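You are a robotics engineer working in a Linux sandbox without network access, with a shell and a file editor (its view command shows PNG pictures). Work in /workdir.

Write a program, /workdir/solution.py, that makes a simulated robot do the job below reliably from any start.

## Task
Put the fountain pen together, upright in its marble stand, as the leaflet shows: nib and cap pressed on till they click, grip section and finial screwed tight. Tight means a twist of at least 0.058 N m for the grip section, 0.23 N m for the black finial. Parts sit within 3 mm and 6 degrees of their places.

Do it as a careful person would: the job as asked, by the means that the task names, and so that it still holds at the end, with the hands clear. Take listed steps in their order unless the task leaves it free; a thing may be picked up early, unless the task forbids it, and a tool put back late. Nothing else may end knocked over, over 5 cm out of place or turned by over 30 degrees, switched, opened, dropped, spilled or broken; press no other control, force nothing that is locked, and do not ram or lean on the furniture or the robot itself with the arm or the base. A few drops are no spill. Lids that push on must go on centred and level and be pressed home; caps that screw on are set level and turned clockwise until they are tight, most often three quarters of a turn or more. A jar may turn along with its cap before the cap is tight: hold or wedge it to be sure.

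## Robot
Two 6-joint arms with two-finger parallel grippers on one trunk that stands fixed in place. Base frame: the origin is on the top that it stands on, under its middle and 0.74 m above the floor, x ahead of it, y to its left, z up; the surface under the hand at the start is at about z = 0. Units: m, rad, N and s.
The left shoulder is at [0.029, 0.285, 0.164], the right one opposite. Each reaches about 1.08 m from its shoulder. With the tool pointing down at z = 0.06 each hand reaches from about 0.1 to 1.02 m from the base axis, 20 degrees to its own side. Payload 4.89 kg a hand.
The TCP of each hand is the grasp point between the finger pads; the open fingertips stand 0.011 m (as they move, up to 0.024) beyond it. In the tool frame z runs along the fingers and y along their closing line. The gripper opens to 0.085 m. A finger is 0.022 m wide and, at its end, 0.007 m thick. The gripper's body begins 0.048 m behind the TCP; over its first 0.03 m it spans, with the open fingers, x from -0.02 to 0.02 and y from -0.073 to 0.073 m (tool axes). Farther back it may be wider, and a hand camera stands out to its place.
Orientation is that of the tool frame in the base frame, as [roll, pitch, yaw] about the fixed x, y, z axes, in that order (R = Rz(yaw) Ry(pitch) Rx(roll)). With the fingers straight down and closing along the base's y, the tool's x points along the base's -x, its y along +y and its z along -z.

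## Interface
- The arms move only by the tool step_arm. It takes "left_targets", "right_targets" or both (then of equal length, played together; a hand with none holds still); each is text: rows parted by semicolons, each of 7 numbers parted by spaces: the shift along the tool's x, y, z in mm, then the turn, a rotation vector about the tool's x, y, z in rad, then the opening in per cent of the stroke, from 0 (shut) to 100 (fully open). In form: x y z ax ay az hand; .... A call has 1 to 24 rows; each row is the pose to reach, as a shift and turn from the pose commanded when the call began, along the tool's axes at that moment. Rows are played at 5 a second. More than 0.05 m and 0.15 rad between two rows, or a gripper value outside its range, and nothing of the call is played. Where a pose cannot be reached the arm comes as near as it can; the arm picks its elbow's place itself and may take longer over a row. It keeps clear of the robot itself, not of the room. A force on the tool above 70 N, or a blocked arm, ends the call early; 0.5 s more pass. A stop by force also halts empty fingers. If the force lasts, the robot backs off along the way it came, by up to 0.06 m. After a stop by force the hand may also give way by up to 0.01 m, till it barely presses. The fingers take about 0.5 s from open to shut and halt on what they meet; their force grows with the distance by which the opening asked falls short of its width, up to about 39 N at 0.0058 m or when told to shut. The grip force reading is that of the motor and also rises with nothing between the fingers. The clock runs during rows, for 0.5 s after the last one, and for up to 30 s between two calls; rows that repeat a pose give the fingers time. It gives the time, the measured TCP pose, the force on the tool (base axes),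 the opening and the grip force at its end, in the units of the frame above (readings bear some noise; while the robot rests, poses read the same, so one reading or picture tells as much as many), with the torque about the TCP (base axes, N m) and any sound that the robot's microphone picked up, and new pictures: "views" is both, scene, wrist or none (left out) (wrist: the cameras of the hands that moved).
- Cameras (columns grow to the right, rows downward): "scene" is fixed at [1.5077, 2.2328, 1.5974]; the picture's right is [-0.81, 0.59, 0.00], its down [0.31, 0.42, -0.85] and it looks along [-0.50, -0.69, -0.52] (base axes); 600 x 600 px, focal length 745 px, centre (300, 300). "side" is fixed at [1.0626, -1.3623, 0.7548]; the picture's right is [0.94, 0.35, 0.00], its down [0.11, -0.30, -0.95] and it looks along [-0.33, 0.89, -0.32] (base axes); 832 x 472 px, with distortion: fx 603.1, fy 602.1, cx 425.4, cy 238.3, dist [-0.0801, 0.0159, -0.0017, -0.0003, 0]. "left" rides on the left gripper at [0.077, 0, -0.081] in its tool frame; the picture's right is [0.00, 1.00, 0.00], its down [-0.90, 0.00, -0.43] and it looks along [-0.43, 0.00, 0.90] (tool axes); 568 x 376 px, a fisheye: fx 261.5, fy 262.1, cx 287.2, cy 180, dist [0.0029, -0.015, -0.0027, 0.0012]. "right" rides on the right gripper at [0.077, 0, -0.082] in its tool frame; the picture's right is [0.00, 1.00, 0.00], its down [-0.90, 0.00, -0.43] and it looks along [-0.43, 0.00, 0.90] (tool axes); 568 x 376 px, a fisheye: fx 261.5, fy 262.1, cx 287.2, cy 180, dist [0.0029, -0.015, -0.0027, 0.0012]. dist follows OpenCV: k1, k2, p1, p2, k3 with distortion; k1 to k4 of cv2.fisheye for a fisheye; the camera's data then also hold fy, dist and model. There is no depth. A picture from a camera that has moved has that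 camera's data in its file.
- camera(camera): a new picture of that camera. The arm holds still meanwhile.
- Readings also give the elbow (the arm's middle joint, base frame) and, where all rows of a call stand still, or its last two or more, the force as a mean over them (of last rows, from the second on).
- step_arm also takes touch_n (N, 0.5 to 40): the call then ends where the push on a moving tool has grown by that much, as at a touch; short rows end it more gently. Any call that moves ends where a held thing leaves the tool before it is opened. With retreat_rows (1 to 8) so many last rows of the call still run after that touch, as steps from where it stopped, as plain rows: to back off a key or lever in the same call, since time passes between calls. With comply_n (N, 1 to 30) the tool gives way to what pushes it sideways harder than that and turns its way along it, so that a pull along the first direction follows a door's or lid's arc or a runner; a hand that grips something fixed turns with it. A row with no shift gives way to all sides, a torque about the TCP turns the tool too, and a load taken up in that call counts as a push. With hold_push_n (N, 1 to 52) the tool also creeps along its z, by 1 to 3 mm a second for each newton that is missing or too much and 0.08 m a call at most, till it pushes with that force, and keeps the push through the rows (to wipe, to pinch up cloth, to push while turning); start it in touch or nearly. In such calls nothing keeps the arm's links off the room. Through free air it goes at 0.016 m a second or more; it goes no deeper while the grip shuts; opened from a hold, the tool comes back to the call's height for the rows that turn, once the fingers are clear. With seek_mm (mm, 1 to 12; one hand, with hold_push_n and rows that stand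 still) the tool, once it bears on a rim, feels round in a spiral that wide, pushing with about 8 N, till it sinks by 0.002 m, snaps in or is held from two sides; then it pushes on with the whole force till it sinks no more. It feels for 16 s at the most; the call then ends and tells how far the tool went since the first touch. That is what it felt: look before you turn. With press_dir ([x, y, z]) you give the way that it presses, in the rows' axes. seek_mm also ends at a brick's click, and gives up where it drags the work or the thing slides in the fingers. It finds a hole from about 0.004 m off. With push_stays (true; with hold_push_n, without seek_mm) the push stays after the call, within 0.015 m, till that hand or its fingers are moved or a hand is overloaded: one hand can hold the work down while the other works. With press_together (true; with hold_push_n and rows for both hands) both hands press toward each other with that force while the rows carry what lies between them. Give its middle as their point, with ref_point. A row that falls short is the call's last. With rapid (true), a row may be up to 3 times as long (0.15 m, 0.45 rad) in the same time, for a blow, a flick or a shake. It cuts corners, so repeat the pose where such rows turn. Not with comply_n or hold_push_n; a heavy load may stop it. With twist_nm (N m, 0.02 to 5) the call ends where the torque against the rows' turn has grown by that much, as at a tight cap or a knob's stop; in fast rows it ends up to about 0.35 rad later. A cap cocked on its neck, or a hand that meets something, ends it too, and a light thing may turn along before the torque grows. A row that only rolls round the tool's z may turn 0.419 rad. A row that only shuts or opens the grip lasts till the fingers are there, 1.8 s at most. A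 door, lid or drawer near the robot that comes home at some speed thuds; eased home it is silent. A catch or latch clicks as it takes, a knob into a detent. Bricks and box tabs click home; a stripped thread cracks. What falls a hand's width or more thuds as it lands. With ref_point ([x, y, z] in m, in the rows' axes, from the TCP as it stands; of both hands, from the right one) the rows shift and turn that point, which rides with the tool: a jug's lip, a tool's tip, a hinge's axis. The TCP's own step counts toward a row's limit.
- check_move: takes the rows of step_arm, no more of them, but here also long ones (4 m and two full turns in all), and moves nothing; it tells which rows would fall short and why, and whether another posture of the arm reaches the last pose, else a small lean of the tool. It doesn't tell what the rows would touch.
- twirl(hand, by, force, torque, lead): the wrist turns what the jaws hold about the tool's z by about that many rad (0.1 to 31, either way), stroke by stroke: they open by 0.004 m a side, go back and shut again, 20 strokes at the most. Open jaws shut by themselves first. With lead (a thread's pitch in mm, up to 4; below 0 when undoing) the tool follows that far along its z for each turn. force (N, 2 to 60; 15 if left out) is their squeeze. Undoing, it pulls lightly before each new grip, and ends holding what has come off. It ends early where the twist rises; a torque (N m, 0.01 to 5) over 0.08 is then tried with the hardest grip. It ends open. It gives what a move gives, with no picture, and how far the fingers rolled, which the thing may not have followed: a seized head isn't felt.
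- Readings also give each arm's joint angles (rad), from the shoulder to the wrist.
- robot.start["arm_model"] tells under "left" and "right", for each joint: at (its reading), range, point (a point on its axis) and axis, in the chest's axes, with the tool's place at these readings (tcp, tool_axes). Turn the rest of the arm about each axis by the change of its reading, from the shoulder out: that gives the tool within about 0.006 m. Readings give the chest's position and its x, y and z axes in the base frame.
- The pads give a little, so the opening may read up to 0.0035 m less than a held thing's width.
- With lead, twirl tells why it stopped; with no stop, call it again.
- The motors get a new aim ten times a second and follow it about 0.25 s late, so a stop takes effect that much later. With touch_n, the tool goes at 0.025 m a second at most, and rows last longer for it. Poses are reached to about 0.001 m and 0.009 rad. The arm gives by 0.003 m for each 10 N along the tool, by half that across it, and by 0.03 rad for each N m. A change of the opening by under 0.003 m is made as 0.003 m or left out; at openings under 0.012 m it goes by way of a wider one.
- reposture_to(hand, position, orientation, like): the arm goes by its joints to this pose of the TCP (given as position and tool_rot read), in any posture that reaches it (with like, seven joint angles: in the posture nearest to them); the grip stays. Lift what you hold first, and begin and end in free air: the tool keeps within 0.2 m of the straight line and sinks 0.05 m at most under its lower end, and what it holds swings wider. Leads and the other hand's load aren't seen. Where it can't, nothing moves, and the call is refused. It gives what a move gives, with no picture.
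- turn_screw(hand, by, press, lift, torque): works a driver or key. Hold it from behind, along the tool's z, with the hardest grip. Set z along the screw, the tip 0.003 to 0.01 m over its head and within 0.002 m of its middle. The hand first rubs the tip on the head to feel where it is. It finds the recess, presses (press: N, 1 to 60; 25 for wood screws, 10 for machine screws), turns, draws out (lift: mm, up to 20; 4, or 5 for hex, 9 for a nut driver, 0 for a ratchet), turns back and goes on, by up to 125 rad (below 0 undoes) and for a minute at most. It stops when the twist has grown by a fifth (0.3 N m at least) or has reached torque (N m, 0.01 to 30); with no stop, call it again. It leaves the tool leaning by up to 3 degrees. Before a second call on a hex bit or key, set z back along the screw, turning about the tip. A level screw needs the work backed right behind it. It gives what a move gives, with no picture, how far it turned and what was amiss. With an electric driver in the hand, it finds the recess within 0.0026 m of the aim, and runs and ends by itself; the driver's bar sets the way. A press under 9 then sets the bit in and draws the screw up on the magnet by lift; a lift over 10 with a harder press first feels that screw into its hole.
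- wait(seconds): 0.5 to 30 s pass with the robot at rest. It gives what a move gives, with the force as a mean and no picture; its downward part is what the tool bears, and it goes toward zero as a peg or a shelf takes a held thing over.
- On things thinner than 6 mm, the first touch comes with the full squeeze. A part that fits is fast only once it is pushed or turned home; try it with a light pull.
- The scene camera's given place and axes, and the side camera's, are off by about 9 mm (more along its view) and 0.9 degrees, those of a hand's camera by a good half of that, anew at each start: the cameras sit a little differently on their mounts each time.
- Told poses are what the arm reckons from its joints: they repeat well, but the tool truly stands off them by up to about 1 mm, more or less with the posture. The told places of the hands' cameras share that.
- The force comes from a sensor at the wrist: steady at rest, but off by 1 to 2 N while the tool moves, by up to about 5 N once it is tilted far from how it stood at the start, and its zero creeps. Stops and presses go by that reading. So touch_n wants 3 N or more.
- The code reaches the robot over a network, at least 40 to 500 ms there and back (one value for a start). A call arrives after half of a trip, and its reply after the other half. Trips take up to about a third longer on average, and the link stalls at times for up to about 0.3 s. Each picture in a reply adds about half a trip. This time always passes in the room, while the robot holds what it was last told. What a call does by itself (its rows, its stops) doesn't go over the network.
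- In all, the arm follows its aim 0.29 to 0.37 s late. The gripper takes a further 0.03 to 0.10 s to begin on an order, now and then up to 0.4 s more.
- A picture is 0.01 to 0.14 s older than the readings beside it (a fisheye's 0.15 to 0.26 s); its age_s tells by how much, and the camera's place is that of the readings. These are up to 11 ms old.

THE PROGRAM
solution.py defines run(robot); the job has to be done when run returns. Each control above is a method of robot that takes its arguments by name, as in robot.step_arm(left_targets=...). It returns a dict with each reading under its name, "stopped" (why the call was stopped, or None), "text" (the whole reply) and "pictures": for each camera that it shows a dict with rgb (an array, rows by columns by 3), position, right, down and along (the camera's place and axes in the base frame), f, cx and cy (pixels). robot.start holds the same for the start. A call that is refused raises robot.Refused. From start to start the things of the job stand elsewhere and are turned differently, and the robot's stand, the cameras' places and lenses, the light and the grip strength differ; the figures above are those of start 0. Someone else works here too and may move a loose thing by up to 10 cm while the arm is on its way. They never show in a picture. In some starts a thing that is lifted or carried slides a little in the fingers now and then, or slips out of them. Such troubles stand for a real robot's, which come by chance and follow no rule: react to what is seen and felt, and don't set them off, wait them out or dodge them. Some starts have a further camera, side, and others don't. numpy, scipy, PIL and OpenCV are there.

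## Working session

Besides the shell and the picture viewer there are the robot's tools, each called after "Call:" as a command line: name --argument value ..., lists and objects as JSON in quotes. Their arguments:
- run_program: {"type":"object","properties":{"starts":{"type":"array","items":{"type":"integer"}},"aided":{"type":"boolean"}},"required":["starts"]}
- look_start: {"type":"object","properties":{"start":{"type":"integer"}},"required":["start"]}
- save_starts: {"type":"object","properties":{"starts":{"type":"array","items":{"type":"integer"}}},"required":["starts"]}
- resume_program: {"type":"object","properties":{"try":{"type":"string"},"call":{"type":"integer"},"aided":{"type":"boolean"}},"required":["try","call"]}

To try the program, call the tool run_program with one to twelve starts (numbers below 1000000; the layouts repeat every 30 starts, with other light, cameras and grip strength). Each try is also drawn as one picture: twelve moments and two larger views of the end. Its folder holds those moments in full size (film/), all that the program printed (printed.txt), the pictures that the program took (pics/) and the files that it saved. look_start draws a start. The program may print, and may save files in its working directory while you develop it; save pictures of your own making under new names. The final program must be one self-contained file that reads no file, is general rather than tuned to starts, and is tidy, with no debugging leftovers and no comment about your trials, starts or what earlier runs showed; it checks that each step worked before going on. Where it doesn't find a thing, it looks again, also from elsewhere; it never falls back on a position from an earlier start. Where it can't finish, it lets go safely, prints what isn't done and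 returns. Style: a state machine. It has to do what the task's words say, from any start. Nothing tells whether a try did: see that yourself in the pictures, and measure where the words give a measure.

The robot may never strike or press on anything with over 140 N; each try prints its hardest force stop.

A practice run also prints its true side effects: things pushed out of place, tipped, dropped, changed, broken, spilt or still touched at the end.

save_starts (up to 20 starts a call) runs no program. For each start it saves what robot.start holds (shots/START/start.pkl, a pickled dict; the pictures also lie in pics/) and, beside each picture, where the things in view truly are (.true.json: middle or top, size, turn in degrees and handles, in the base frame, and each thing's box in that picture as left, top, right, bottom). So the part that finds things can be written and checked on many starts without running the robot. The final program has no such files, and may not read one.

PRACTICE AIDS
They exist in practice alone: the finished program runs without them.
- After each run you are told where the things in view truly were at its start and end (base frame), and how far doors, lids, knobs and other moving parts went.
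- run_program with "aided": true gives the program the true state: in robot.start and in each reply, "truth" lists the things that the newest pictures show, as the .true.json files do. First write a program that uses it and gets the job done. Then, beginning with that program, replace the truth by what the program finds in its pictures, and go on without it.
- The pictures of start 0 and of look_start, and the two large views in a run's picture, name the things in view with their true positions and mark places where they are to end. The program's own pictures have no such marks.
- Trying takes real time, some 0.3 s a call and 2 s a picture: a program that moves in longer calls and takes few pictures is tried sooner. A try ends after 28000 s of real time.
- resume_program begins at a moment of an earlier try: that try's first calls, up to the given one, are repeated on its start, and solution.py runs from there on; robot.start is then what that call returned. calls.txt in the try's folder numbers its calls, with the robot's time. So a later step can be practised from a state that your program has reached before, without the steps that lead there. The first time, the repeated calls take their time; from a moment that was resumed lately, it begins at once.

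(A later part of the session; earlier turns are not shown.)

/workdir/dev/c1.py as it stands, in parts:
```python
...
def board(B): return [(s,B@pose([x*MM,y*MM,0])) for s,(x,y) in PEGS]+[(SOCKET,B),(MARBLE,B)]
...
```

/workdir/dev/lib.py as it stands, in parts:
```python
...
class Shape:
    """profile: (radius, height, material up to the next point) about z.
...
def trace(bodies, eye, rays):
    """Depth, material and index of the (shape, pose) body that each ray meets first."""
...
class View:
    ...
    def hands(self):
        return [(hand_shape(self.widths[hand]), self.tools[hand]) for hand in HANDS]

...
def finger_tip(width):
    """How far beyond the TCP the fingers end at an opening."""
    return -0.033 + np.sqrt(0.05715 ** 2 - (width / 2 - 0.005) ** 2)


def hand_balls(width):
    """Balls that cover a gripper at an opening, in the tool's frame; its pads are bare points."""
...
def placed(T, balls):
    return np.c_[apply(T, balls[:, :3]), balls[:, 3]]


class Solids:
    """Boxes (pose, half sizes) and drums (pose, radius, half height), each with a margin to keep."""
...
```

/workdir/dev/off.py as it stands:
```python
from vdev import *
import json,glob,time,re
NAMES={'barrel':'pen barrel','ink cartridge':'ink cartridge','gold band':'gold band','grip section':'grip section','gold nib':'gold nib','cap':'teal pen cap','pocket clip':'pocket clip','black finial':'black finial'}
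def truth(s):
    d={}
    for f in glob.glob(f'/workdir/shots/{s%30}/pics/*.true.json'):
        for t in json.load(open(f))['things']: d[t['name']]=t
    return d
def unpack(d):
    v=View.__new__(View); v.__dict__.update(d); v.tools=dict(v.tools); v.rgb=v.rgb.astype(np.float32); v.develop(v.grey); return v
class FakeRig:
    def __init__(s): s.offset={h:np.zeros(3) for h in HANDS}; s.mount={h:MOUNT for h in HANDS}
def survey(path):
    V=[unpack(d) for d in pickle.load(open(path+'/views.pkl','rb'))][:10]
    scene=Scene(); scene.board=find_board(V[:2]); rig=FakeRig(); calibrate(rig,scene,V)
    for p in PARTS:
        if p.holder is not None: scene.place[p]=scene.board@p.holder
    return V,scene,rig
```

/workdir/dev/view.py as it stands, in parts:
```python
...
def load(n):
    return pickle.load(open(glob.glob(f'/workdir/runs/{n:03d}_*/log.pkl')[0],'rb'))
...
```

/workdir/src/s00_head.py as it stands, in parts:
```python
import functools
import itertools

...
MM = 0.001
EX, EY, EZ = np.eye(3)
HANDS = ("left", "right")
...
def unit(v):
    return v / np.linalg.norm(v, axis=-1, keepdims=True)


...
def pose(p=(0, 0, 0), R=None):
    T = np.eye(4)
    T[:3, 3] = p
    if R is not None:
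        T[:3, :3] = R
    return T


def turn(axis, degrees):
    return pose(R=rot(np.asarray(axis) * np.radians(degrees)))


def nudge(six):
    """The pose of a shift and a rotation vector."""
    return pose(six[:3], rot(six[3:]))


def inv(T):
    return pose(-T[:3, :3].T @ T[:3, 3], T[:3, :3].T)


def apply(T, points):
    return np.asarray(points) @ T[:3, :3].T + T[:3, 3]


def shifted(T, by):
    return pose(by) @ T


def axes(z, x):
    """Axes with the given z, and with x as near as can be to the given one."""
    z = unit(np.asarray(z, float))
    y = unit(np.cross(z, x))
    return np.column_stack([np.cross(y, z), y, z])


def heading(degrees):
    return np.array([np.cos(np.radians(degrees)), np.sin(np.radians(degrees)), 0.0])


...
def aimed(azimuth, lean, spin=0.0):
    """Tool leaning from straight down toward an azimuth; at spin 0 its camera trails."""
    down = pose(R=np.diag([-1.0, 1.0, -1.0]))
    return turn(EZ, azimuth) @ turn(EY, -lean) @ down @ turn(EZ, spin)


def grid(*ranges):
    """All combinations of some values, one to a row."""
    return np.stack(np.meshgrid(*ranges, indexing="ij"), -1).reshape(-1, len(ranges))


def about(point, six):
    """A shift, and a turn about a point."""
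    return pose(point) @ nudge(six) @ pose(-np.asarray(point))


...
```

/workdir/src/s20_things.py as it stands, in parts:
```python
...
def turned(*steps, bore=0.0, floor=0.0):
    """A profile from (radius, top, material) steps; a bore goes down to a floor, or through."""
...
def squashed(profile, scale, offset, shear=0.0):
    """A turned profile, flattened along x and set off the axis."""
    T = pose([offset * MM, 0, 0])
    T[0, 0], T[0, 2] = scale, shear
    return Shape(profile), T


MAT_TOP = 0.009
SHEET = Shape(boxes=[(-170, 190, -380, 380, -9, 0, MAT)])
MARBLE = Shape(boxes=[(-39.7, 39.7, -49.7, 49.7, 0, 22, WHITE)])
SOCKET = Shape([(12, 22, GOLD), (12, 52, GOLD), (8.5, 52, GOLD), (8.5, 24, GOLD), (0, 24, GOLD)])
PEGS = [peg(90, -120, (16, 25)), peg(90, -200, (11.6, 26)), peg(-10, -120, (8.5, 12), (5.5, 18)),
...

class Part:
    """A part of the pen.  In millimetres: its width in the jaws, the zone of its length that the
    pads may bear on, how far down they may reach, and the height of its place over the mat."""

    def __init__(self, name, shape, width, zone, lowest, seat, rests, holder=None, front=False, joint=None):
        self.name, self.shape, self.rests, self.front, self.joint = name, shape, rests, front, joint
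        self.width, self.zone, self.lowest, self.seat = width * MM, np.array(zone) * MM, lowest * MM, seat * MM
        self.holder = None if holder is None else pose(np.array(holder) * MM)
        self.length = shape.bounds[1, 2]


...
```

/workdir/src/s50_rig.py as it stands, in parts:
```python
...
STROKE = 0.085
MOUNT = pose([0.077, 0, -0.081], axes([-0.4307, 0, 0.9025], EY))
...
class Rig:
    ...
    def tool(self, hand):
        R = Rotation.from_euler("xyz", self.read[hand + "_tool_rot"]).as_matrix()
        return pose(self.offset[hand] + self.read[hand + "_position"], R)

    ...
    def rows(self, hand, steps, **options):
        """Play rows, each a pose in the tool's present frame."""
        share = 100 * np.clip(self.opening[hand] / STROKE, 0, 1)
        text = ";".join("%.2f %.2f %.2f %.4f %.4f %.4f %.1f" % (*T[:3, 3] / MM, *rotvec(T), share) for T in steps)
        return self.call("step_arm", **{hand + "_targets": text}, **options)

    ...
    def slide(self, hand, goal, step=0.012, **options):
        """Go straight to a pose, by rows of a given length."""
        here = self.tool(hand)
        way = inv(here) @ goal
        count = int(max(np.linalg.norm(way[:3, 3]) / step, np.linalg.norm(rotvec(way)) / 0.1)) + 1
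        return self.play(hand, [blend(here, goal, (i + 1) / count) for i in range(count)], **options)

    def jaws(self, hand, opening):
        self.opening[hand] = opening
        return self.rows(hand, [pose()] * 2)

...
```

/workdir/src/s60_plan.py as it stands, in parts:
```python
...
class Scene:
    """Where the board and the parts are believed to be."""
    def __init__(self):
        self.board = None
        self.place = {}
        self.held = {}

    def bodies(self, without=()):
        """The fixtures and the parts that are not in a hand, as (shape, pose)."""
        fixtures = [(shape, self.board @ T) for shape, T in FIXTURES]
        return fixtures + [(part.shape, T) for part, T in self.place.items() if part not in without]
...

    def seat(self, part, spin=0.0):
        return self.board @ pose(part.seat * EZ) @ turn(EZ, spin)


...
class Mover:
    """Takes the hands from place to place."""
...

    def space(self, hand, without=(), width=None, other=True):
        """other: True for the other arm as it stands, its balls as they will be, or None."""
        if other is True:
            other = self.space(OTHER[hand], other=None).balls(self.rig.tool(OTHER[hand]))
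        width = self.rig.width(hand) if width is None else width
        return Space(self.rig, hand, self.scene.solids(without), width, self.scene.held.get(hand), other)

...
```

View /workdir/tmp/a.png

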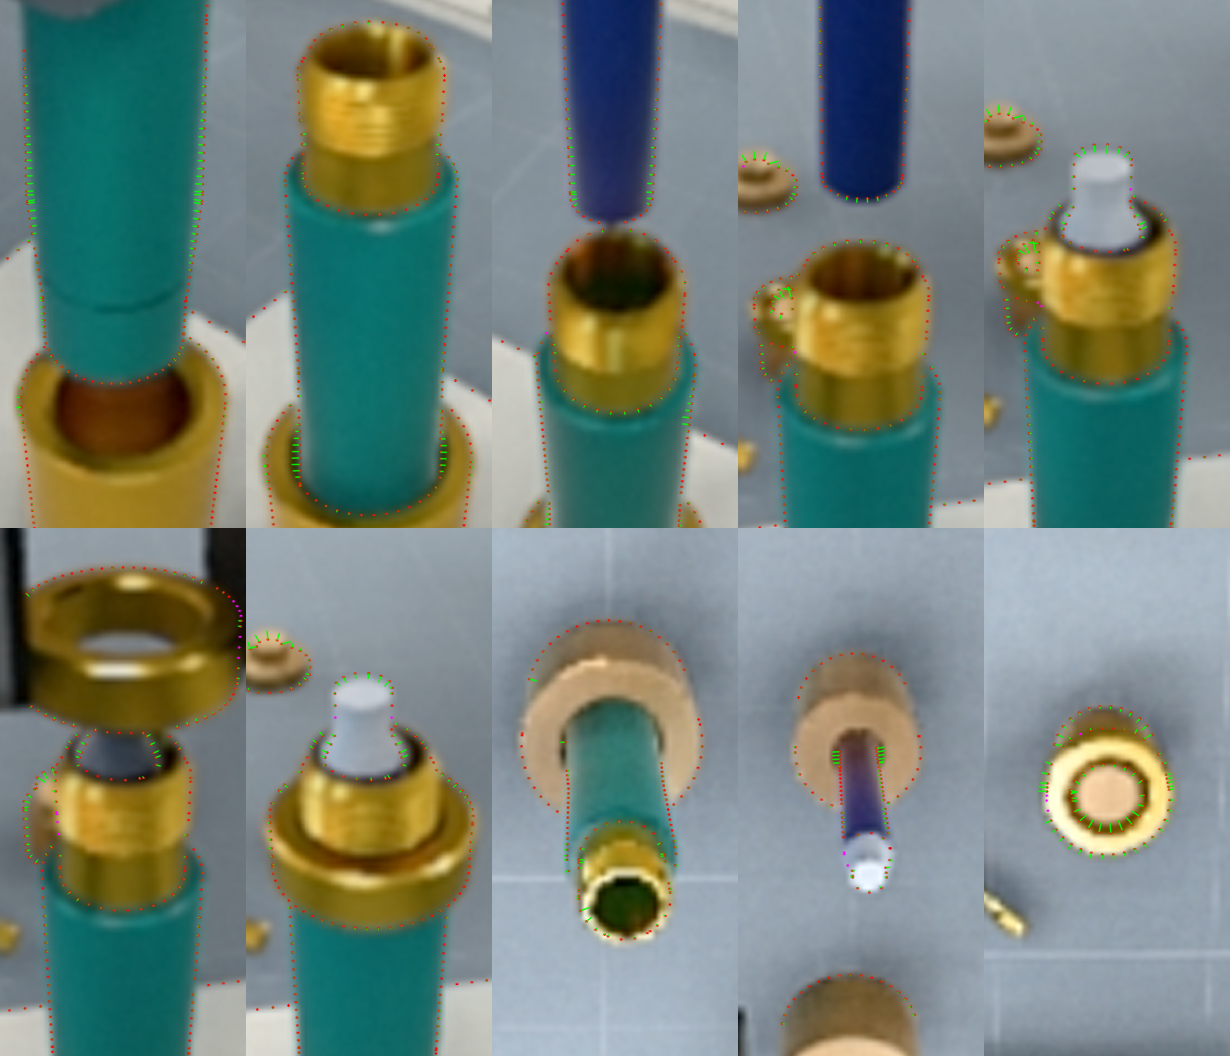

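```bash
cd /workdir && python3 - <<'E'
s=open('src/s20_things.py').read()
a=s.index('class Part:'); 
s=s[:a]+'''@dataclasses.dataclass(eq=False)
class Part:
    """A part of the pen.  Lengths are given in millimetres; heights on the pen count from the mat."""

    name: str
    shape: Shape
    width: float            # between the jaws
    zone: tuple             # the stretch of its length that the pads may bear on
    lows: tuple             # how far down on it the pads may reach
    leans: tuple            # angles between its axis and a tool that is to put it on
    entry: float            # the height of its foot where it first may touch the pen
    seat: float             # the height of its foot in its place
    rests: list             # the ways in which it can lie about
    holder: tuple = None    # where it stands at first, if it has such a place
    front: bool = False     # whether its x has to face the front
    joint: str = "loose"

    def __post_init__(self):
        self.width, self.entry, self.seat = self.width * MM, self.entry * MM, self.seat * MM
        self.zone, self.lows = np.array(self.zone) * MM, np.array(self.lows) * MM
        self.holder = None if self.holder is None else pose(np.array(self.holder) * MM)
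        self.length = self.shape.bounds[1, 2]


def lying(radius, roll=0.0, rise=0.0):
    return pose([0, 0, radius * MM * np.cos(np.radians(rise))]) @ turn(EY, 90 - rise) @ turn(EZ, roll)


def inverted(length):
    return pose([0, 0, length * MM]) @ turn(EY, 180)


BARREL = Part(
    "barrel", Shape([(0, 0, TEAL), (7.3, 0, TEAL), (7.7, 1, TEAL), (7.7, 65.6, TEAL), (6.05, 65.6, GOLD),
                     (6.05, 77, GOLD), (5, 79, GOLD), (4.4, 79, GOLD), (4.4, 12, GOLD), (0, 12, GOLD)]),
    width=15.6, zone=(30, 65), lows=(44, 36), leans=(0, 45, 60, 75), entry=52, seat=26,
    rests=[lying(7.8), pose()], holder=(90, -120, 4))
CARTRIDGE = Part(
    "ink cartridge", Shape([(0, 0, BLUE), (3.45, 0, BLUE), (3.45, 65.3, WHITE), (2.4, 68, WHITE), (2.4, 73, WHITE),
                            (0, 73, WHITE)]),
    width=7, zone=(30, 65), lows=(55, 48), leans=(0, 60, 75, 90), entry=105, seat=38,
    rests=[lying(3.5)], holder=(90, -200, 4))
BAND = Part(
    "gold band", Shape(turned((9.55, 6, GOLD), bore=6.8)),
    width=19.4, zone=(0, 6), lows=(1.5,), leans=(0, 75, 90), entry=111, seat=92,
    rests=[pose(), lying(9.7)], holder=(-10, -120, 12))
GRIP = Part(
    "grip section", Shape([(0, 0, BLACK), (7.45, 0, BLACK), (7.4, 8, BLACK), (6.95, 15, BLACK), (6.5, 22, BLACK),
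                           (7.4, 26.7, BLACK), (7.1, 28, BLACK), (0, 28, BLACK)]),
    width=14.8, zone=(0, 12), lows=(4, -6, -10), leans=(0, 45, 60, 75, 90), entry=111, seat=98,
    rests=[lying(7.4), pose(), inverted(28)], joint="screw")
NIB = Part(
    "gold nib", Shape([(0, 0, BLACK), (2.2, 0, BLACK), (2.8, 1, BLACK), (2.8, 9, BLACK), (4.9, 9, BLACK),
                       (4.9, 17.8, BLACK), (0, 17.8, BLACK)],
                      extras=[squashed([(3.55, 17.8, GOLD), (4.3, 26.7, GOLD), (2, 33, GOLD), (0.3, 39, GOLD),
                                        (0, 39, GOLD)], 0.58, 2.8, -0.06),
                              squashed([(2.8, 17.8, BLACK), (1.2, 32, BLACK), (0, 32, BLACK)], 0.8, -0.5)]),
    width=9.8, zone=(9, 17.8), lows=(10, 8), leans=(0, 80, 90), entry=126, seat=117,
    rests=[lying(4.8, roll) for roll in (0, 90, 180, 270)], front=True, joint="click")
CAP = Part(
    "cap", Shape([(0, 0, TEAL)] + turned((9.5, 64.5, TEAL), (2.9, 76, GOLD))[1:]),
    width=19, zone=(10, 64), lows=(40, 25), leans=(0, 45, 60, 75, 90), entry=128, seat=98,
    rests=[lying(9.5), pose()], joint="click")
CLIP = Part(
    "pocket clip", Shape(turned((9.6, 4.7, GOLD), bore=3.8),
                         boxes=[(9, 12.8, -2.4, 2.4, 1, 3.8, GOLD), (11.8, 12.9, -2.4, 2.4, -35, 1, GOLD),
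                                (10.9, 13, -2.5, 2.5, -40, -35, GOLD)]),
    width=19.2, zone=(0, 4.7), lows=(0.5, -2), leans=(0, 80, 90), entry=174, seat=162.5,
    rests=[lying(9.6, 51), lying(9.6, -51), lying(9.6, 115, 17), lying(9.6, -115, 17), lying(9.6, 180, 27),
           inverted(4.7)], front=True)
FINIAL = Part(
    "black finial", Shape([(0, 0, BLACK), (8.9, 0, BLACK), (8.9, 10.5, BLACK), (7.8, 13.4, BLACK),
                           (5.4, 16.2, BLACK), (2.5, 17.7, BLACK), (0, 18, BLACK)]),
    width=17.8, zone=(0, 10.5), lows=(3, -2, -8), leans=(0, 45, 60, 75, 90), entry=174, seat=167.2,
    rests=[pose(), lying(8.9), inverted(18)], joint="screw")
PARTS = [BARREL, CARTRIDGE, BAND, GRIP, NIB, CAP, CLIP, FINIAL]
'''
s=s.replace("SOCKET = Shape([(12, 22, GOLD), (12, 52, GOLD), (8.5, 52, GOLD), (8.5, 24, GOLD), (0, 24, GOLD)])","SOCKET = Shape([(11.9, 22, GOLD), (11.9, 51.8, GOLD), (8.4, 51.8, GOLD), (8.4, 26, GOLD), (0, 26, GOLD)])")
open('src/s20_things.py','w').write(s)
s=open('src/s00_head.py').read()
s=s.replace("import functools\n","import dataclasses\nimport functools\n")
open('src/s00_head.py','w').write(s)
s=open('src/s50_rig.py').read()
s=s.replace('''    def jaws(self''','''    def shift(self, hand, by, step=0.012, **options):
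        """Move by a vector from the commanded pose, so that a settled aim is kept."""
        count = int(np.linalg.norm(by) / step) + 1
        for first in range(0, count, 24):
            way = self.tool(hand)[:3, :3].T @ by / count
            reply = self.rows(hand, [pose(way * (i + 1)) for i in range(min(24, count - first))], **options)
            if reply["stopped"]:
                break
        return reply

    def settle(self, hand, goal, point, within=0.00025, tries=7):
        """Bring a point of the tool over where a goal has it.  Small steps only take along with a
        larger one, so the tool bobs up and down meanwhile."""
        for attempt in range(tries):
            self.slide(hand, shifted(goal, 0.002 * (attempt % 2) * EZ))
            miss = apply(self.tool(hand), point) - apply(goal, point)
            if np.linalg.norm(miss[:2]) < within + 0.00004 * attempt:
                break
        return attempt, miss

    def jaws(self''')
open('src/s50_rig.py','w').write(s)
E
cat > src/s80_grasp.py <<'E'


# ---------------------------------------------------------------------------
# Choosing how to take a part, and from where to watch it
# ---------------------------------------------------------------------------

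PAD_HALF, PAD_LENGTH = 0.011, 0.0375
GAPE = 0.009
DEPTHS = np.array([11, 8, 6.5, 5.5, 4.5, 3.8, 3.2, 2.6, 2.1]) * MM


def grasp_pose(part, lean, azimuth, spin, low, depth):
    """The tool in a part's frame; its pads reach down to a height, and by a depth past the axis."""
    T, forward = aimed(azimuth, lean, spin), heading(azimuth)
    across = np.cos(np.radians(lean)) * forward + np.sin(np.radians(lean)) * EZ
    corner = depth * forward + (low + 2 * PAD_HALF * across[2]) * EZ
    return shifted(T, corner - finger_tip(part.width) * T[:3, 2] - PAD_HALF * across)


def bearing(part, grasp):
    """The length along which the pads bear on a part."""
    x, _, z = apply(inv(grasp), np.outer(np.linspace(*part.zone, 41), EZ)).T
    beyond = z - finger_tip(part.width)
    return np.ptp(part.zone) * np.mean((np.abs(x) < PAD_HALF) & (beyond < 0) & (beyond > -PAD_LENGTH))


def backed(T, by):
    return T @ pose(-by * EZ)


def top_station(part):
    """The height of a part's foot at which all of it is clear above the pen."""
    pen_top = max([SOCKET.bounds[1, 2]] + [p.seat + p.length for p in PARTS[:PARTS.index(part)]])
    return pen_top + 0.016 - part.shape.bounds[0, 2]


@dataclasses.dataclass(eq=False)
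class Grasp:
    merit: float
    hand: str
    tool: np.ndarray
    key: tuple


class Planner:
    def __init__(self, mover):
        self.mover, self.rig, self.scene = mover, mover.rig, mover.scene

    def grasps(self, part, leans):
        """The ways to take a part where it lies, best first."""
        P = self.scene.place[part]
        upright = abs(P[2, 2]) > 0.9
        down = P[:3, :3].T @ (EX if upright else -EZ)
        azimuths = np.degrees(np.arctan2(down[1], down[0])) + (np.arange(0, 360, 15) if upright else np.arange(-36, 37, 12))
        solids = self.scene.solids(without=[part])
        own = Solids([(pose(middle), half, 0.0) for middle, half in part.shape.boxes()]) if part.shape.boxes() else None
        jaws = np.vstack([hand_balls(part.width + GAPE), hand_balls(part.width)])
        spaces = {hand: self.mover.space(hand, [part], part.width + GAPE, other=None) for hand in HANDS}
        found = []
        for lean, azimuth, low in itertools.product(leans, azimuths, part.lows):
            R = P[:3, :3] @ aimed(azimuth, lean)[:3, :3]
            if R[2, 2] > -0.6:
                continue
            for spin in (0, 180) if lean else (0,):
                for depth in DEPTHS[DEPTHS < part.width / 2 + MM] if lean else DEPTHS[:1]:
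                    G = grasp_pose(part, lean, azimuth, spin, low, depth)
                    if solids.room(placed(P @ G, jaws)) > 1.1 * MM and (own is None or own.room(placed(G, jaws)) > 0.3 * MM):
                        break
                else:
                    continue
                borne = bearing(part, G) / min(np.ptp(part.zone), 0.012)
                if borne < 0.45:
                    continue
                for hand in HANDS:
                    around = spaces[hand].room(*[backed(P @ G, by) for by in (0.012, 0.03, 0.05)])
                    if around > 2 * MM and spaces[hand].room(P @ G) > 0:
                        merit = min(borne, 1) + min(2 * depth / part.width, 0.7) + min(around / 0.01, 0.6) - 1.5 * abs(R[2, 1])
                        found.append(Grasp(merit, hand, P @ G, (hand, lean, spin, low, depth)))
        return sorted(found, key=lambda grasp: -grasp.merit)

    def spins(self, hand, part, hold):
        """(room, spin) for the turns about the pen's axis in which a hand can put on what it holds."""
        space = self.mover.space(hand, [part] + self.scene.pen, part.width + GAPE, other=None, load=False)
        found = []
        for spin in np.arange(0, 360, 10):
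            tools = [self.scene.on_axis(height, spin) @ inv(hold) for height in (part.seat, top_station(part) + 0.01)]
            room = space.room(*tools, backed(tools[0], 0.035))
            if room > 0.006:
                joints = space.arm.joints(tools[0])
                found.append((min(room, 0.03, 0.1 * min(*(joints - space.arm.low), *(space.arm.high - joints))), spin))
        return sorted(found, reverse=True)

    def direct(self, part):
        """The grasps from which a part can go straight onto the pen, best first."""
        room, found = {}, []
        for grasp in self.grasps(part, part.leans):
            if grasp.key not in room:
                spins = self.spins(grasp.hand, part, inv(grasp.tool) @ self.scene.place[part])
                room[grasp.key] = spins[0][0] if spins else 0
            if room[grasp.key]:
                grasp.merit += room[grasp.key] / 0.06
                found.append(grasp)
        return sorted(found, key=lambda grasp: -grasp.merit)

    def lookouts(self, hand, bodies, marks, other, partner=None):
        """Poses from which a hand's camera sees some marks past some bodies, best first.

        other: balls of the other arm; partner: the place of a camera that looks at them too."""
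        space, target = self.mover.space(hand, width=STROKE, other=other), marks.mean(0)
        eyes = []
        for azimuth, dip, distance in grid(np.arange(0, 360, 15), (18, 30, 42), (0.105, 0.135, 0.18)):
            along = heading(azimuth) * np.cos(np.radians(dip)) - EZ * np.sin(np.radians(dip))
            eye = target - distance * along
            seen = np.mean(trace(bodies, eye, unit(marks - eye))[0] > np.linalg.norm(marks - eye, axis=1))
            crossing = 1.0 if partner is None else np.linalg.norm(np.cross(along, unit(target - partner)))
            eyes.append((seen ** 2 * crossing * (1 - dip / 200) / (distance + 0.1), eye, along))
        for _, eye, along in sorted(eyes, key=lambda item: -item[0]):
            for roll, pitch in itertools.product((0, 180, 60, -60, 120, -120), (-8, -24, 6)):
                T = pose(eye, axes(along, np.cross(along, EZ))) @ turn(EZ, roll) @ turn(EX, pitch) @ inv(MOUNT)
                if space.room(T) > 0.012:
                    yield T
                    break
E
python3 - <<'E'
s=open('/workdir/src/s60_plan.py').read()
s=s.replace('''        self.held = {}

    def bodies''','''        self.held = {}
        self.pen = []
        self.axis = None

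    def bodies''')
s=s.replace('''    def seat(self, part, spin=0.0):
        return self.board @ pose(part.seat * EZ) @ turn(EZ, spin)
''','''    def on_axis(self, height, spin=0.0):
        """A pose on the pen's axis as it was last seen."""
        return (self.board if self.axis is None else self.axis) @ pose(height * EZ) @ turn(EZ, spin)
''')
s=s.replace('''    def space(self, hand, without=(), width=None, other=True):''','''    def space(self, hand, without=(), width=None, other=True, load=True):''')
s=s.replace('''width, self.scene.held.get(hand), other)''','''width, self.scene.held.get(hand) if load else None, other)''')
open('/workdir/src/s60_plan.py','w').write(s)
E
cat > src/s75_pen.py <<'E'


class PenFit(Fit):
    """Fits the pen in its stand, and what a hand holds over it, to pictures taken at one moment.

    The given hand's told pose counts as exact, so the results hold for that hand.  unsure is a
    part on the pen whose height, lean and turn are to be found out."""

    def __init__(self, rig, scene, views, hand, unsure=None, spans=(10, 7, 5, 3.5, 2.5, 2, 2)):
        self.scene, self.hand, self.tool = scene, hand, rig.tool(hand)
        self.load = scene.held.get(hand)
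        self.parts = list(scene.pen)
        sigmas = [[0.001] * 3 + [0.002] * 3, [0.0003] * 2 + [0.0001, 0.012, 0.012, 1e-6]]
        sigmas.append([0.003, 0.0003, 0.003, 0.02, 0.06, 0.02] if self.load else [1e-6] * 6)
        for part in self.parts:
            play = 0.0004 if part in (CARTRIDGE, BAND, CLIP) else 0.0001
            sigmas.append([0.001, 0.001, 0.004, 0.04, 0.04, 0.3 if part.front else 1e-6] if part is unsure
                          else [play, play, 0.0002, 1e-6, 1e-6, 0.1 if part.front else 1e-6])
        sigmas += [[0.0003] * 3 + [0.002] * 3 if view.hand == hand else [0.0012] * 3 + [0.003] * 3 for view in views]
        self.views = views
        super().__init__(views, self.arrange, np.ravel(sigmas), spans)
        self.arrange(self.x)

    def arrange(self, x):
        scene, x = self.scene, x.reshape(-1, 6)
        self.board = scene.board @ nudge(x[0])
        self.axis = self.board @ inv(scene.board) @ scene.on_axis(0) @ about(SOCKET.middle, x[1])
        carried = self.axis @ inv(scene.on_axis(0))
        self.place = {part: carried @ scene.place[part] @ nudge(six) for part, six in zip(self.parts, x[3:])}
        fitted = [(part.shape, T) for part, T in self.place.items()] + [(SOCKET, self.board), (MARBLE, self.board)]
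        if self.load:
            part, hold = self.load
            self.hold = about(apply(hold, part.zone.mean() * EZ), x[2]) @ hold
            fitted.append((part.shape, self.tool @ self.hold))
        rest = [(SHEET, self.board)] + [body for body in scene.bodies(self.parts) if body[0] not in (SOCKET, MARBLE)]
        return [(view.T @ nudge(six), fitted, rest + view.hands())
                for view, six in zip(self.views, x[3 + len(self.parts):])]
E
cd dev && cat > g1.py <<'E'
from off import *
st=pickle.load(open('/workdir/shots/0/start.pkl','rb'))
class R: start=st
def true_scene(s):
    t=truth(s); sc=Scene(); c=t['marble pen stand']['centre']; sc.board=pose([c[0],c[1],MAT_TOP])
    for p in PARTS:
        tr=t[NAMES[p.name]]
        if p.holder is not None: sc.place[p]=sc.board@p.holder
        else:
            T=turn(EZ,tr['yaw']+90)@p.rests[0]; m=apply(T,p.shape.middle); sc.place[p]=shifted(T,[tr['centre'][0]-m[0],tr['centre'][1]-m[1],MAT_TOP])
    return sc
if __name__=='__main__':
  for s in range(0,30):
    sc=true_scene(s); rig=Rig(R); pl=Planner(Mover(rig,sc)); out=[]; t0=time.time()
    for p in PARTS:
        G=pl.direct(p); out.append('%s:%s'%(p.name[-4:],'NONE' if not G else '%.1f%s%d/%d d%.0f'%(G[0].merit,G[0].hand[0],G[0].key[1],G[0].key[2],G[0].key[4]*1e3)))
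        sc.place[p]=sc.on_axis(p.seat); sc.pen.append(p)
    print(s,sc.board[:2,3],' '.join(out[3:]),'%.1fs'%(time.time()-t0), [o for o in out[:3] if 'NONE' in o])
E
python3 g1.py
```

```text
0 [0.505 0.   ] tion:2.2l75/180 d6  nib:2.5r90/180 d3 cap:2.8l45/0 d8 clip:2.1r80/0 d5 nial:2.5l0/0 d11 17.5s []
1 [ 0.505 -0.05 ] tion:2.8l60/0 d6  nib:2.8l90/180 d3 cap:2.8l75/0 d8 clip:2.8l80/0 d7 nial:2.5l0/0 d11 15.8s []
2 [0.455 0.   ] tion:2.8l60/0 d6  nib:2.4l90/180 d3 cap:2.8l45/0 d8 clip:2.5l80/0 d7 nial:2.5l0/0 d11 19.4s []
3 [ 0.455 -0.05 ] tion:2.8l60/0 d6  nib:NONE cap:2.8l45/0 d8 clip:2.8l80/0 d7 nial:2.5l0/0 d11 16.7s []
4 [0.505 0.05 ] tion:2.8l60/0 d6  nib:2.8r90/180 d3 cap:NONE clip:2.8r80/0 d7 nial:2.5l0/0 d11 15.1s []
5 [ 0.455 -0.1  ] tion:2.4l75/180 d6  nib:NONE cap:2.8l75/180 d8 clip:NONE nial:2.5l0/0 d11 10.4s ['idge:NONE']
6 [0.505 0.05 ] tion:2.8l60/0 d6  nib:2.1l80/0 d3 cap:2.5r90/180 d6 clip:NONE nial:2.5l0/0 d11 12.1s []
7 [0.455 0.1  ] tion:2.8l60/0 d6  nib:NONE cap:2.8r45/0 d8 clip:NONE nial:2.5l0/0 d11 14.6s []
8 [0.505 0.1  ] tion:2.8r90/180 d6  nib:NONE cap:2.6l75/0 d8 clip:NONE nial:2.5l0/0 d11 11.1s []
9 [0.505 0.   ] tion:2.8l60/0 d6  nib:2.5r90/180 d3 cap:2.8l60/0 d8 clip:2.6r80/180 d7 nial:2.5l0/0 d11 15.3s []
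10 [0.455 0.05 ] tion:NONE  nib:2.8r90/180 d3 cap:2.8r60/0 d8 clip:NONE nial:2.5l0/0 d11 11.6s []
11 [ 0.455 -0.1  ] tion:2.8l60/0 d6  nib:2.8l90/180 d3 cap:2.8l45/0 d8 clip:2.8l80/0 d7 nial:2.5l0/0 d11 17.2s ['idge:NONE']
12 [0.455 0.1  ] tion:2.8r60/0 d6  nib:NONE cap:2.8r60/0 d8 clip:2.8r80/0 d7 nial:NONE 14.5s []
13 [0.505 0.1  ] tion:2.8r90/180 d6  nib:NONE cap:2.8r75/0 d8 clip:2.8r80/0 d7 nial:NONE 14.2s []
14 [0.455 0.   ] tion:2.8l60/0 d6  nib:2.4l90/180 d3 cap:2.8l45/0 d8 clip:2.5l80/0 d7 nial:2.5l0/0 d11 19.8s []
15 [0.505 0.1  ] tion:2.8r75/180 d6  nib:NONE cap:2.8l60/0 d8 clip:2.8r80/0 d7 nial:2.5l0/0 d11 14.8s []
16 [0.455 0.1  ] tion:2.8l60/0 d6  nib:NONE cap:2.7r75/0 d8 clip:2.8r80/0 d7 nial:2.5r0/0 d11 15.6s []
17 [ 0.455 -0.1  ] tion:2.8l60/0 d6  nib:2.8l90/180 d3 cap:2.8l45/0 d8 clip:2.3l80/0 d5 nial:2.5l0/0 d11 16.0s ['idge:NONE']
18 [0.505 0.   ] tion:2.8l60/180 d6  nib:2.5r90/180 d3 cap:2.8l45/0 d8 clip:2.6r80/180 d7 nial:2.5l0/0 d11 16.1s []
19 [ 0.455 -0.1  ] tion:2.0l90/180 d3  nib:2.8l90/180 d3 cap:2.8l45/0 d8 clip:2.8l80/0 d7 nial:2.5l0/0 d11 12.2s ['idge:NONE']
20 [ 0.455 -0.1  ] tion:2.8l60/0 d6  nib:2.8l90/180 d3 cap:2.8r60/0 d8 clip:2.8l80/0 d7 nial:2.5l0/0 d11 14.0s ['idge:NONE']
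21 [0.455 0.   ] tion:2.8l60/0 d6  nib:2.4l90/180 d3 cap:2.8r45/0 d8 clip:2.5l80/180 d7 nial:2.5l0/0 d11 18.0s []
22 [0.455 0.   ] tion:2.5l60/0 d6  nib:2.4l90/180 d3 cap:2.6r45/0 d6 clip:2.5l80/0 d7 nial:2.5l0/0 d11 13.1s []
23 [0.455 0.   ] tion:2.8l60/0 d6  nib:2.4l90/180 d3 cap:2.5l90/180 d8 clip:2.5r80/0 d7 nial:2.5l0/0 d11 13.9s []
24 [0.505 0.   ] tion:2.8l60/0 d6  nib:NONE cap:2.8l45/0 d8 clip:2.6l80/0 d7 nial:2.5l0/0 d11 17.3s []
25 [0.455 0.05 ] tion:2.8l60/0 d6  nib:2.8r90/180 d3 cap:2.8r75/0 d8 clip:2.8r80/0 d7 nial:2.5l0/0 d11 13.2s []
26 [0.455 0.05 ] tion:2.4r60/0 d6  nib:2.2r80/180 d3 cap:2.8r75/0 d8 clip:2.8r80/0 d7 nial:NONE 12.2s []
27 [ 0.455 -0.05 ] tion:2.8l60/0 d6  nib:NONE cap:2.8l45/0 d8 clip:NONE nial:2.5l0/0 d11 16.2s []
28 [ 0.455 -0.05 ] tion:2.8l60/0 d6  nib:2.1l80/180 d3 cap:2.8r60/0 d8 clip:2.8l80/0 d7 nial:2.5l0/0 d11 14.8s []
29 [0.505 0.1  ] tion:2.8l60/0 d6  nib:NONE cap:2.7l60/0 d6 clip:2.4l80/0 d7 nial:2.5l0/0 d11 15.0s []
```

```bash
cd /workdir/dev && cat > g2.py <<'E'
from g1 import *
import collections
print(collections.Counter(tuple(truth(s)['marble pen stand']['centre'][:2]) for s in range(30)))
rig=Rig(R)
for sx in (0.455,0.505):
  for sy in (0,-0.05,-0.1):
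    sc=Scene(); sc.board=pose([sx,sy,MAT_TOP]); mv=Mover(rig,sc)
    print('stand',sx,sy,'            ',' '.join('%4d'%a for a in range(-180,180,15)))
    for h in HANDS:
        sp=mv.space(h,width=0.03,other=None)
        print(h,'vertical at pen z .07 .13 .2 .26:',[round(1e3*max(sp.room(sc.board@pose([0,0,z])@aimed(a,0)) for a in (0,90,180,270))) for z in (0.09,0.13,0.2,0.26)],'at cartridge',round(1e3*max(sp.room(sc.board@pose([0.09,-0.2,0.085])@aimed(a,0)) for a in (0,90,180,270))))
        for z,lean,spin in ((0.073,90,180),(0.073,75,180),(0.14,90,180),(0.14,80,0),(0.175,90,180),(0.175,80,0)):
            out=[]
            for az in range(-180,180,15):
                r=sp.room(sc.board@pose([0,0,z])@aimed(az,lean,spin)@pose([0,0,-0.018]))
                out.append('   .' if r==-1 else '   x' if r<0 else '%4d'%(r*1e3))
            print('   z %.2f lean %2d spin %3d '%(z,lean,spin),' '.join(out))
E
python3 g2.py | cut -c1-150
```

```text
Counter({(0.455, 0.0): 5, (0.455, -0.1): 5, (0.505, 0.0): 4, (0.505, 0.1): 4, (0.455, -0.05): 3, (0.455, 0.1): 3, (0.455, 0.05): 3, (0.505, 0.05): 2, 
stand 0.455 0              -180 -165 -150 -135 -120 -105  -90  -75  -60  -45  -30  -15    0   15   30   45   60   75   90  105  120  135  150  165
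left vertical at pen z .07 .13 .2 .26: [15, 55, 95, 99] at cartridge 15
   z 0.07 lean 90 spin 180     x    x    x    x    2    .    .    .    .    .    .    .    .    .    .    .    x    x    x    x    .    .    .    x
   z 0.07 lean 75 spin 180     x    x    x    3    9    9    .    x    x    .    .    x    x    x    .    x    x    5    x    x    x    x    x    x
   z 0.14 lean 90 spin 180     x    x    x    1    9    .    .    .    .    .    .    .    .    .    .    .    x    x    x    .    .    .    .    x
   z 0.14 lean 80 spin   0     .    .    x    6   16    .    .    7    x    x    x    x    x    x    .    .    6   23    .    .    .    .    .    .
   z 0.17 lean 90 spin 180     x    x    x    3   11    .    .    .    .    .    .    .    .    .    .    .    x    x    x    .    .    .    .    x
   z 0.17 lean 80 spin   0     .    .    x    9   20    .    .   12   11    x    x    x    x    x    .    .    6   21    .    .    .    .    .    .
right vertical at pen z .07 .13 .2 .26: [15, 55, 94, 99] at cartridge 36
   z 0.07 lean 90 spin 180     x    x    .    .    .    x    x    x    x    .    .    .    .    .    .    .    .    .    .    .    x    x    x    x
   z 0.07 lean 75 spin 180     x    x    x    x    x    x    x    x    x    x    .    x    x    x    .    .    x    x    .    9    9    3    x    x
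   z 0.14 lean 90 spin 180     x    x    .    .    .    .    x    x    x    .    .    .    .    .    .    .    .    .    .    .    9    1    x    x
   z 0.14 lean 80 spin   0     .    .    .    .    .    .    .   11    6    .    .    x    x    x    x    x    x    7    .    .   16    6    x    .
   z 0.17 lean 90 spin 180     x    x    .    .    .    .    x    x    x    .    .    .    .    .    .    .    .    .    .    .   11    2    x    x
   z 0.17 lean 80 spin   0     .    .    .    .    .    .    .   21    6    .    .    x    x    x    x    x   11   12    .    .   20    9    x    .
stand 0.455 -0.05              -180 -165 -150 -135 -120 -105  -90  -75  -60  -45  -30  -15    0   15   30   45   60   75   90  105  120  135  150  165
left vertical at pen z .07 .13 .2 .26: [15, 55, 110, 110] at cartridge 10
   z 0.07 lean 90 spin 180     x    3    4    3    2    .    .    .    .    .    .    .    .    .    .    .    x    x    .    .    .    .    .    .
   z 0.07 lean 75 spin 180     1    9    9    9    9    .    x    x    x    .    .    x    x    x    .    x    x    5    x    .    .    .    .    x
   z 0.14 lean 90 spin 180     x   15   31   42   52    .    .    .    .    .    .    .    .    .    .    .    x    x    .    .    .    .    .    .
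   z 0.14 lean 80 spin   0     .    .   35   46   45    .    .   11    4    x    x    x    x    x    .    x    9    6    .    .    .    .    .    .
   z 0.17 lean 90 spin 180     x   17   32   44   54    .    .    .    .    .    .    .    .    .    .    .    x    x    .    .    .    .    .    .
   z 0.17 lean 80 spin   0     .    .   37   52   65    .    .   43   20    x    x    x    x    x    .    x    9   11    .    .    .    .    .    .
right vertical at pen z .07 .13 .2 .26: [15, 55, 74, 78] at cartridge 7
   z 0.07 lean 90 spin 180     x    x    x    x    x    x    x    x    x    .    .    .    .    .    .    .    .    .    .    .    x    x    x    x
   z 0.07 lean 75 spin 180     x    x    x    x    x    x    x    x    x    x    .    x    x    .    .    x    x    x    .    x    x    x    x    x
   z 0.14 lean 90 spin 180     x    x    x    x    x    x    x    x    x    .    .    .    .    .    .    .    .    .    .    .    x    x    x    x
   z 0.14 lean 80 spin   0     .    .    .    .    .    .    6   11    2    .    .    x    x    x    x    x    x    .    .    x    x    x    .    .
   z 0.17 lean 90 spin 180     x    x    x    x    x    x    x    x    x    .    .    .    .    .    .    .    .    .    .    .    x    x    x    x
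   z 0.17 lean 80 spin   0     .    .    .    .    .    .   14   21    2    .    .    x    x    x    x    x    x    .    .    x    x    x    .    .
stand 0.455 -0.1              -180 -165 -150 -135 -120 -105  -90  -75  -60  -45  -30  -15    0   15   30   45   60   75   90  105  120  135  150  165
left vertical at pen z .07 .13 .2 .26: [15, 55, 110, 110] at cartridge -2
   z 0.07 lean 90 spin 180     .    4    3    3    .    .    .    .    .    .    .    .    .    .    .    x    x    .    .    .    .    .    .    .
   z 0.07 lean 75 spin 180     9    9    9    9    9    .    x    x    x    .    .    x    x    x    .    x    x    x    .    .    .    .    .    .
   z 0.14 lean 90 spin 180     .   47   66   59    .    .    .    .    .    .    .    .    .    .    .    x    x    .    .    .    .    .    .    .
   z 0.14 lean 80 spin   0     .    .   55   46    .    .    6   11    7    x    x    x    x    .    .    x   12    .    .    .    .    .    .    .
   z 0.17 lean 90 spin 180     .   49   68   83    .    .    .    .    .    .    .    .    .    .    .    x    x    .    .    .    .    .    .    .
   z 0.17 lean 80 spin   0     .    .   74   79    .    .   40   43   23    x    x    x    x    .    .    x   10    .    .    .    .    .    .    .
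right vertical at pen z .07 .13 .2 .26: [15, 55, 67, 71] at cartridge -6
   z 0.07 lean 90 spin 180     x    x    x    x    x    x    x    x    x    .    .    .    .    .    .    .    .    .    .    x    x    x    x    x
   z 0.07 lean 75 spin 180     x    x    x    x    x    x    x    x    x    .    .    x    x    .    .    .    x    .    x    x    x    x    x    x
   z 0.14 lean 90 spin 180     x    x    x    x    x    x    0    x    x    .    .    .    .    .    .    .    .    .    .    x    x    x    x    x
   z 0.14 lean 80 spin   0     .    .    .    .    .    .    6   11    x    .    .    x    x    x    .    .    x    .    .    x    x    x    .    .
   z 0.17 lean 90 spin 180     x    x    x    x    x    x    x    x    x    .    .    .    .    .    .    .    .    .    .    x    x    x    x    x
   z 0.17 lean 80 spin   0     .    .    .    .    .    .   26   18    x    .    .    x    x    x    x    x    x    .    .    x    x    x    .    .
stand 0.505 0              -180 -165 -150 -135 -120 -105  -90  -75  -60  -45  -30  -15    0   15   30   45   60   75   90  105  120  135  150  165
left vertical at pen z .07 .13 .2 .26: [15, 55, 110, 110] at cartridge 30
   z 0.07 lean 90 spin 180     .    x    x    x    2    .    .    .    .    .    .    .    .    .    .    .    x    x    x    .    .    .    .    .
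   z 0.07 lean 75 spin 180     x    x    x    9    9    9    .    x    x    .    .    .    x    x    .    x    x    x    x    x    .    .    .    .
   z 0.14 lean 90 spin 180     .    x    x    1   16    .    .    .    .    .    .    .    .    .    .    .    x    x    x    .    .    .    .    .
   z 0.14 lean 80 spin   0     .    .    x   13   31    .    .   11    x    x    x    x    x    x    .    .    0   18    x    .    .    .    .    .
   z 0.17 lean 90 spin 180     .    x    x    5   21    .    .    .    .    .    .    .    .    .    .    .    x    x    .    .    .    .    .    .
   z 0.17 lean 80 spin   0     .    .    x   17   36    .    .   29   15    x    x    x    x    x    .    .    0   16    x    .    .    .    .    .
right vertical at pen z .07 .13 .2 .26: [15, 55, 110, 110] at cartridge 36
   z 0.07 lean 90 spin 180     .    .    .    .    .    .    x    x    x    .    .    .    .    .    .    .    .    .    .    .    x    x    x    x
   z 0.07 lean 75 spin 180     x    .    .    .    .    x    x    x    x    x    .    x    x    .    .    .    x    x    .    9    9    8    x    x
   z 0.14 lean 90 spin 180     .    .    .    .    .    .    x    x    x    .    .    .    .    .    .    .    .    .    .    .   16    1    x    x
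   z 0.14 lean 80 spin   0     .    .    .    .    .    .    x   11    0    .    .    x    x    x    x    x    x   18    .    .   31   12    x    .
   z 0.17 lean 90 spin 180     .    .    .    .    .    .    .    x    x    .    .    .    .    .    .    .    .    .    .    .   21    4    x    x
   z 0.17 lean 80 spin   0     .    .    .    .    .    .    x   16    0    .    .    x    x    x    x    x   15   29    .    .   36   17    x    .
stand 0.505 -0.05              -180 -165 -150 -135 -120 -105  -90  -75  -60  -45  -30  -15    0   15   30   45   60   75   90  105  120  135  150  165
left vertical at pen z .07 .13 .2 .26: [15, 55, 110, 110] at cartridge 9
   z 0.07 lean 90 spin 180     .    x    3    3    2    .    .    .    .    .    .    .    .    .    .    .    x    x    .    .    .    .    .    .
   z 0.07 lean 75 spin 180     x    4    9    9    9    .    x    x    x    .    .    x    x    x    .    x    x    x    x    .    .    .    .    .
   z 0.14 lean 90 spin 180     .    x   20   37   53    .    .    .    .    .    .    .    .    .    .    .    x    x    .    .    .    .    .    .
   z 0.14 lean 80 spin   0     .    .   26   46   45    .    .   11    2    x    x    x    x    x    .    .    4    7    .    .    .    .    .    .
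   z 0.17 lean 90 spin 180     .    x   21   40   58    .    .    .    .    .    .    .    .    .    .    .    x    .    .    .    .    .    .    .
   z 0.17 lean 80 spin   0     .    .   29   52   72    .    .   43   19    x    x    x    x    x    .    .    4   12    .    .    .    .    .    .
right vertical at pen z .07 .13 .2 .26: [15, 55, 106, 110] at cartridge 36
   z 0.07 lean 90 spin 180     x    .    .    .    .    x    x    x    x    .    .    .    .    .    .    .    .    .    .    .    x    x    x    x
   z 0.07 lean 75 spin 180     x    x    x    x    x    x    x    x    x    .    x    x    x    .    .    x    x    x    .    6    x    x    x    x
   z 0.14 lean 90 spin 180     x    .    .    .    .    x    x    x    x    .    .    .    .    .    .    .    .    .    .    .    x    x    x    x
   z 0.14 lean 80 spin   0     .    .    .    .    .    .    6   11    x    .    .    x    x    x    x    x    x    .    .   15    0    x    .    .
   z 0.17 lean 90 spin 180     x    .    .    .    .    x    x    x    x    .    .    .    .    .    .    .    .    .    .    .    x    x    x    x
   z 0.17 lean 80 spin   0     .    .    .    .    .    .   26   17    x    .    .    x    x    x    x    x    0    .    .   23    7    x    .    .
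stand 0.505 -0.1              -180 -165 -150 -135 -120 -105  -90  -75  -60  -45  -30  -15    0   15   30   45   60   75   90  105  120  135  150  165
left vertical at pen z .07 .13 .2 .26: [15, 55, 110, 110] at cartridge -37
   z 0.07 lean 90 spin 180     .    .    4    3    .    .    .    .    .    .    .    .    .    .    .    .    x    .    .    .    .    .    .    .
   z 0.07 lean 75 spin 180     .    9    9    9    9    .    x    x    x    .    .    x    x    x    .    x    x    x    .    .    .    .    .    .
   z 0.14 lean 90 spin 180     .    .   52   59    .    .    .    .    .    .    .    .    .    .    .    .    x    .    .    .    .    .    .    .
   z 0.14 lean 80 spin   0     .    .   55   46   45    .    6   11    6    x    x    x    x    x    .    x    7    .    .    .    .    .    .    .
   z 0.17 lean 90 spin 180     .    .   53   74    .    .    .    .    .    .    .    .    .    .    .    .    x    .    .    .    .    .    .    .
   z 0.17 lean 80 spin   0     .    .   61   79   72    .   40   43   22    x    x    x    x    x    .    x    7    .    .    .    .    .    .    .
right vertical at pen z .07 .13 .2 .26: [15, 55, 102, 106] at cartridge 30
   z 0.07 lean 90 spin 180     x    x    x    x    x    x    x    x    x    .    .    .    .    .    .    .    .    .    .    x    x    x    x    x
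   z 0.07 lean 75 spin 180     x    x    x    x    x    x    x    x    x    .    x    x    x    .    .    x    x    .    x    x    x    x    x    x
   z 0.14 lean 90 spin 180     x    x    x    x    x    x    x    x    x    .    .    .    .    .    .    .    .    .    .    x    x    x    x    x
   z 0.14 lean 80 spin   0     .    .    .    .    .    .    6   11    x    .    .    x    x    x    x    x    x    .    .    0    x    x    .    .
   z 0.17 lean 90 spin 180     x    x    x    x    x    x    x    x    x    .    .    .    .    .    .    .    .    .    .    x    x    x    x    x
   z 0.17 lean 80 spin   0     .    .    .    .    .    .   27   12    x    .    .    x    x    x    x    x    x    .    .    8    x    x    .    .
```

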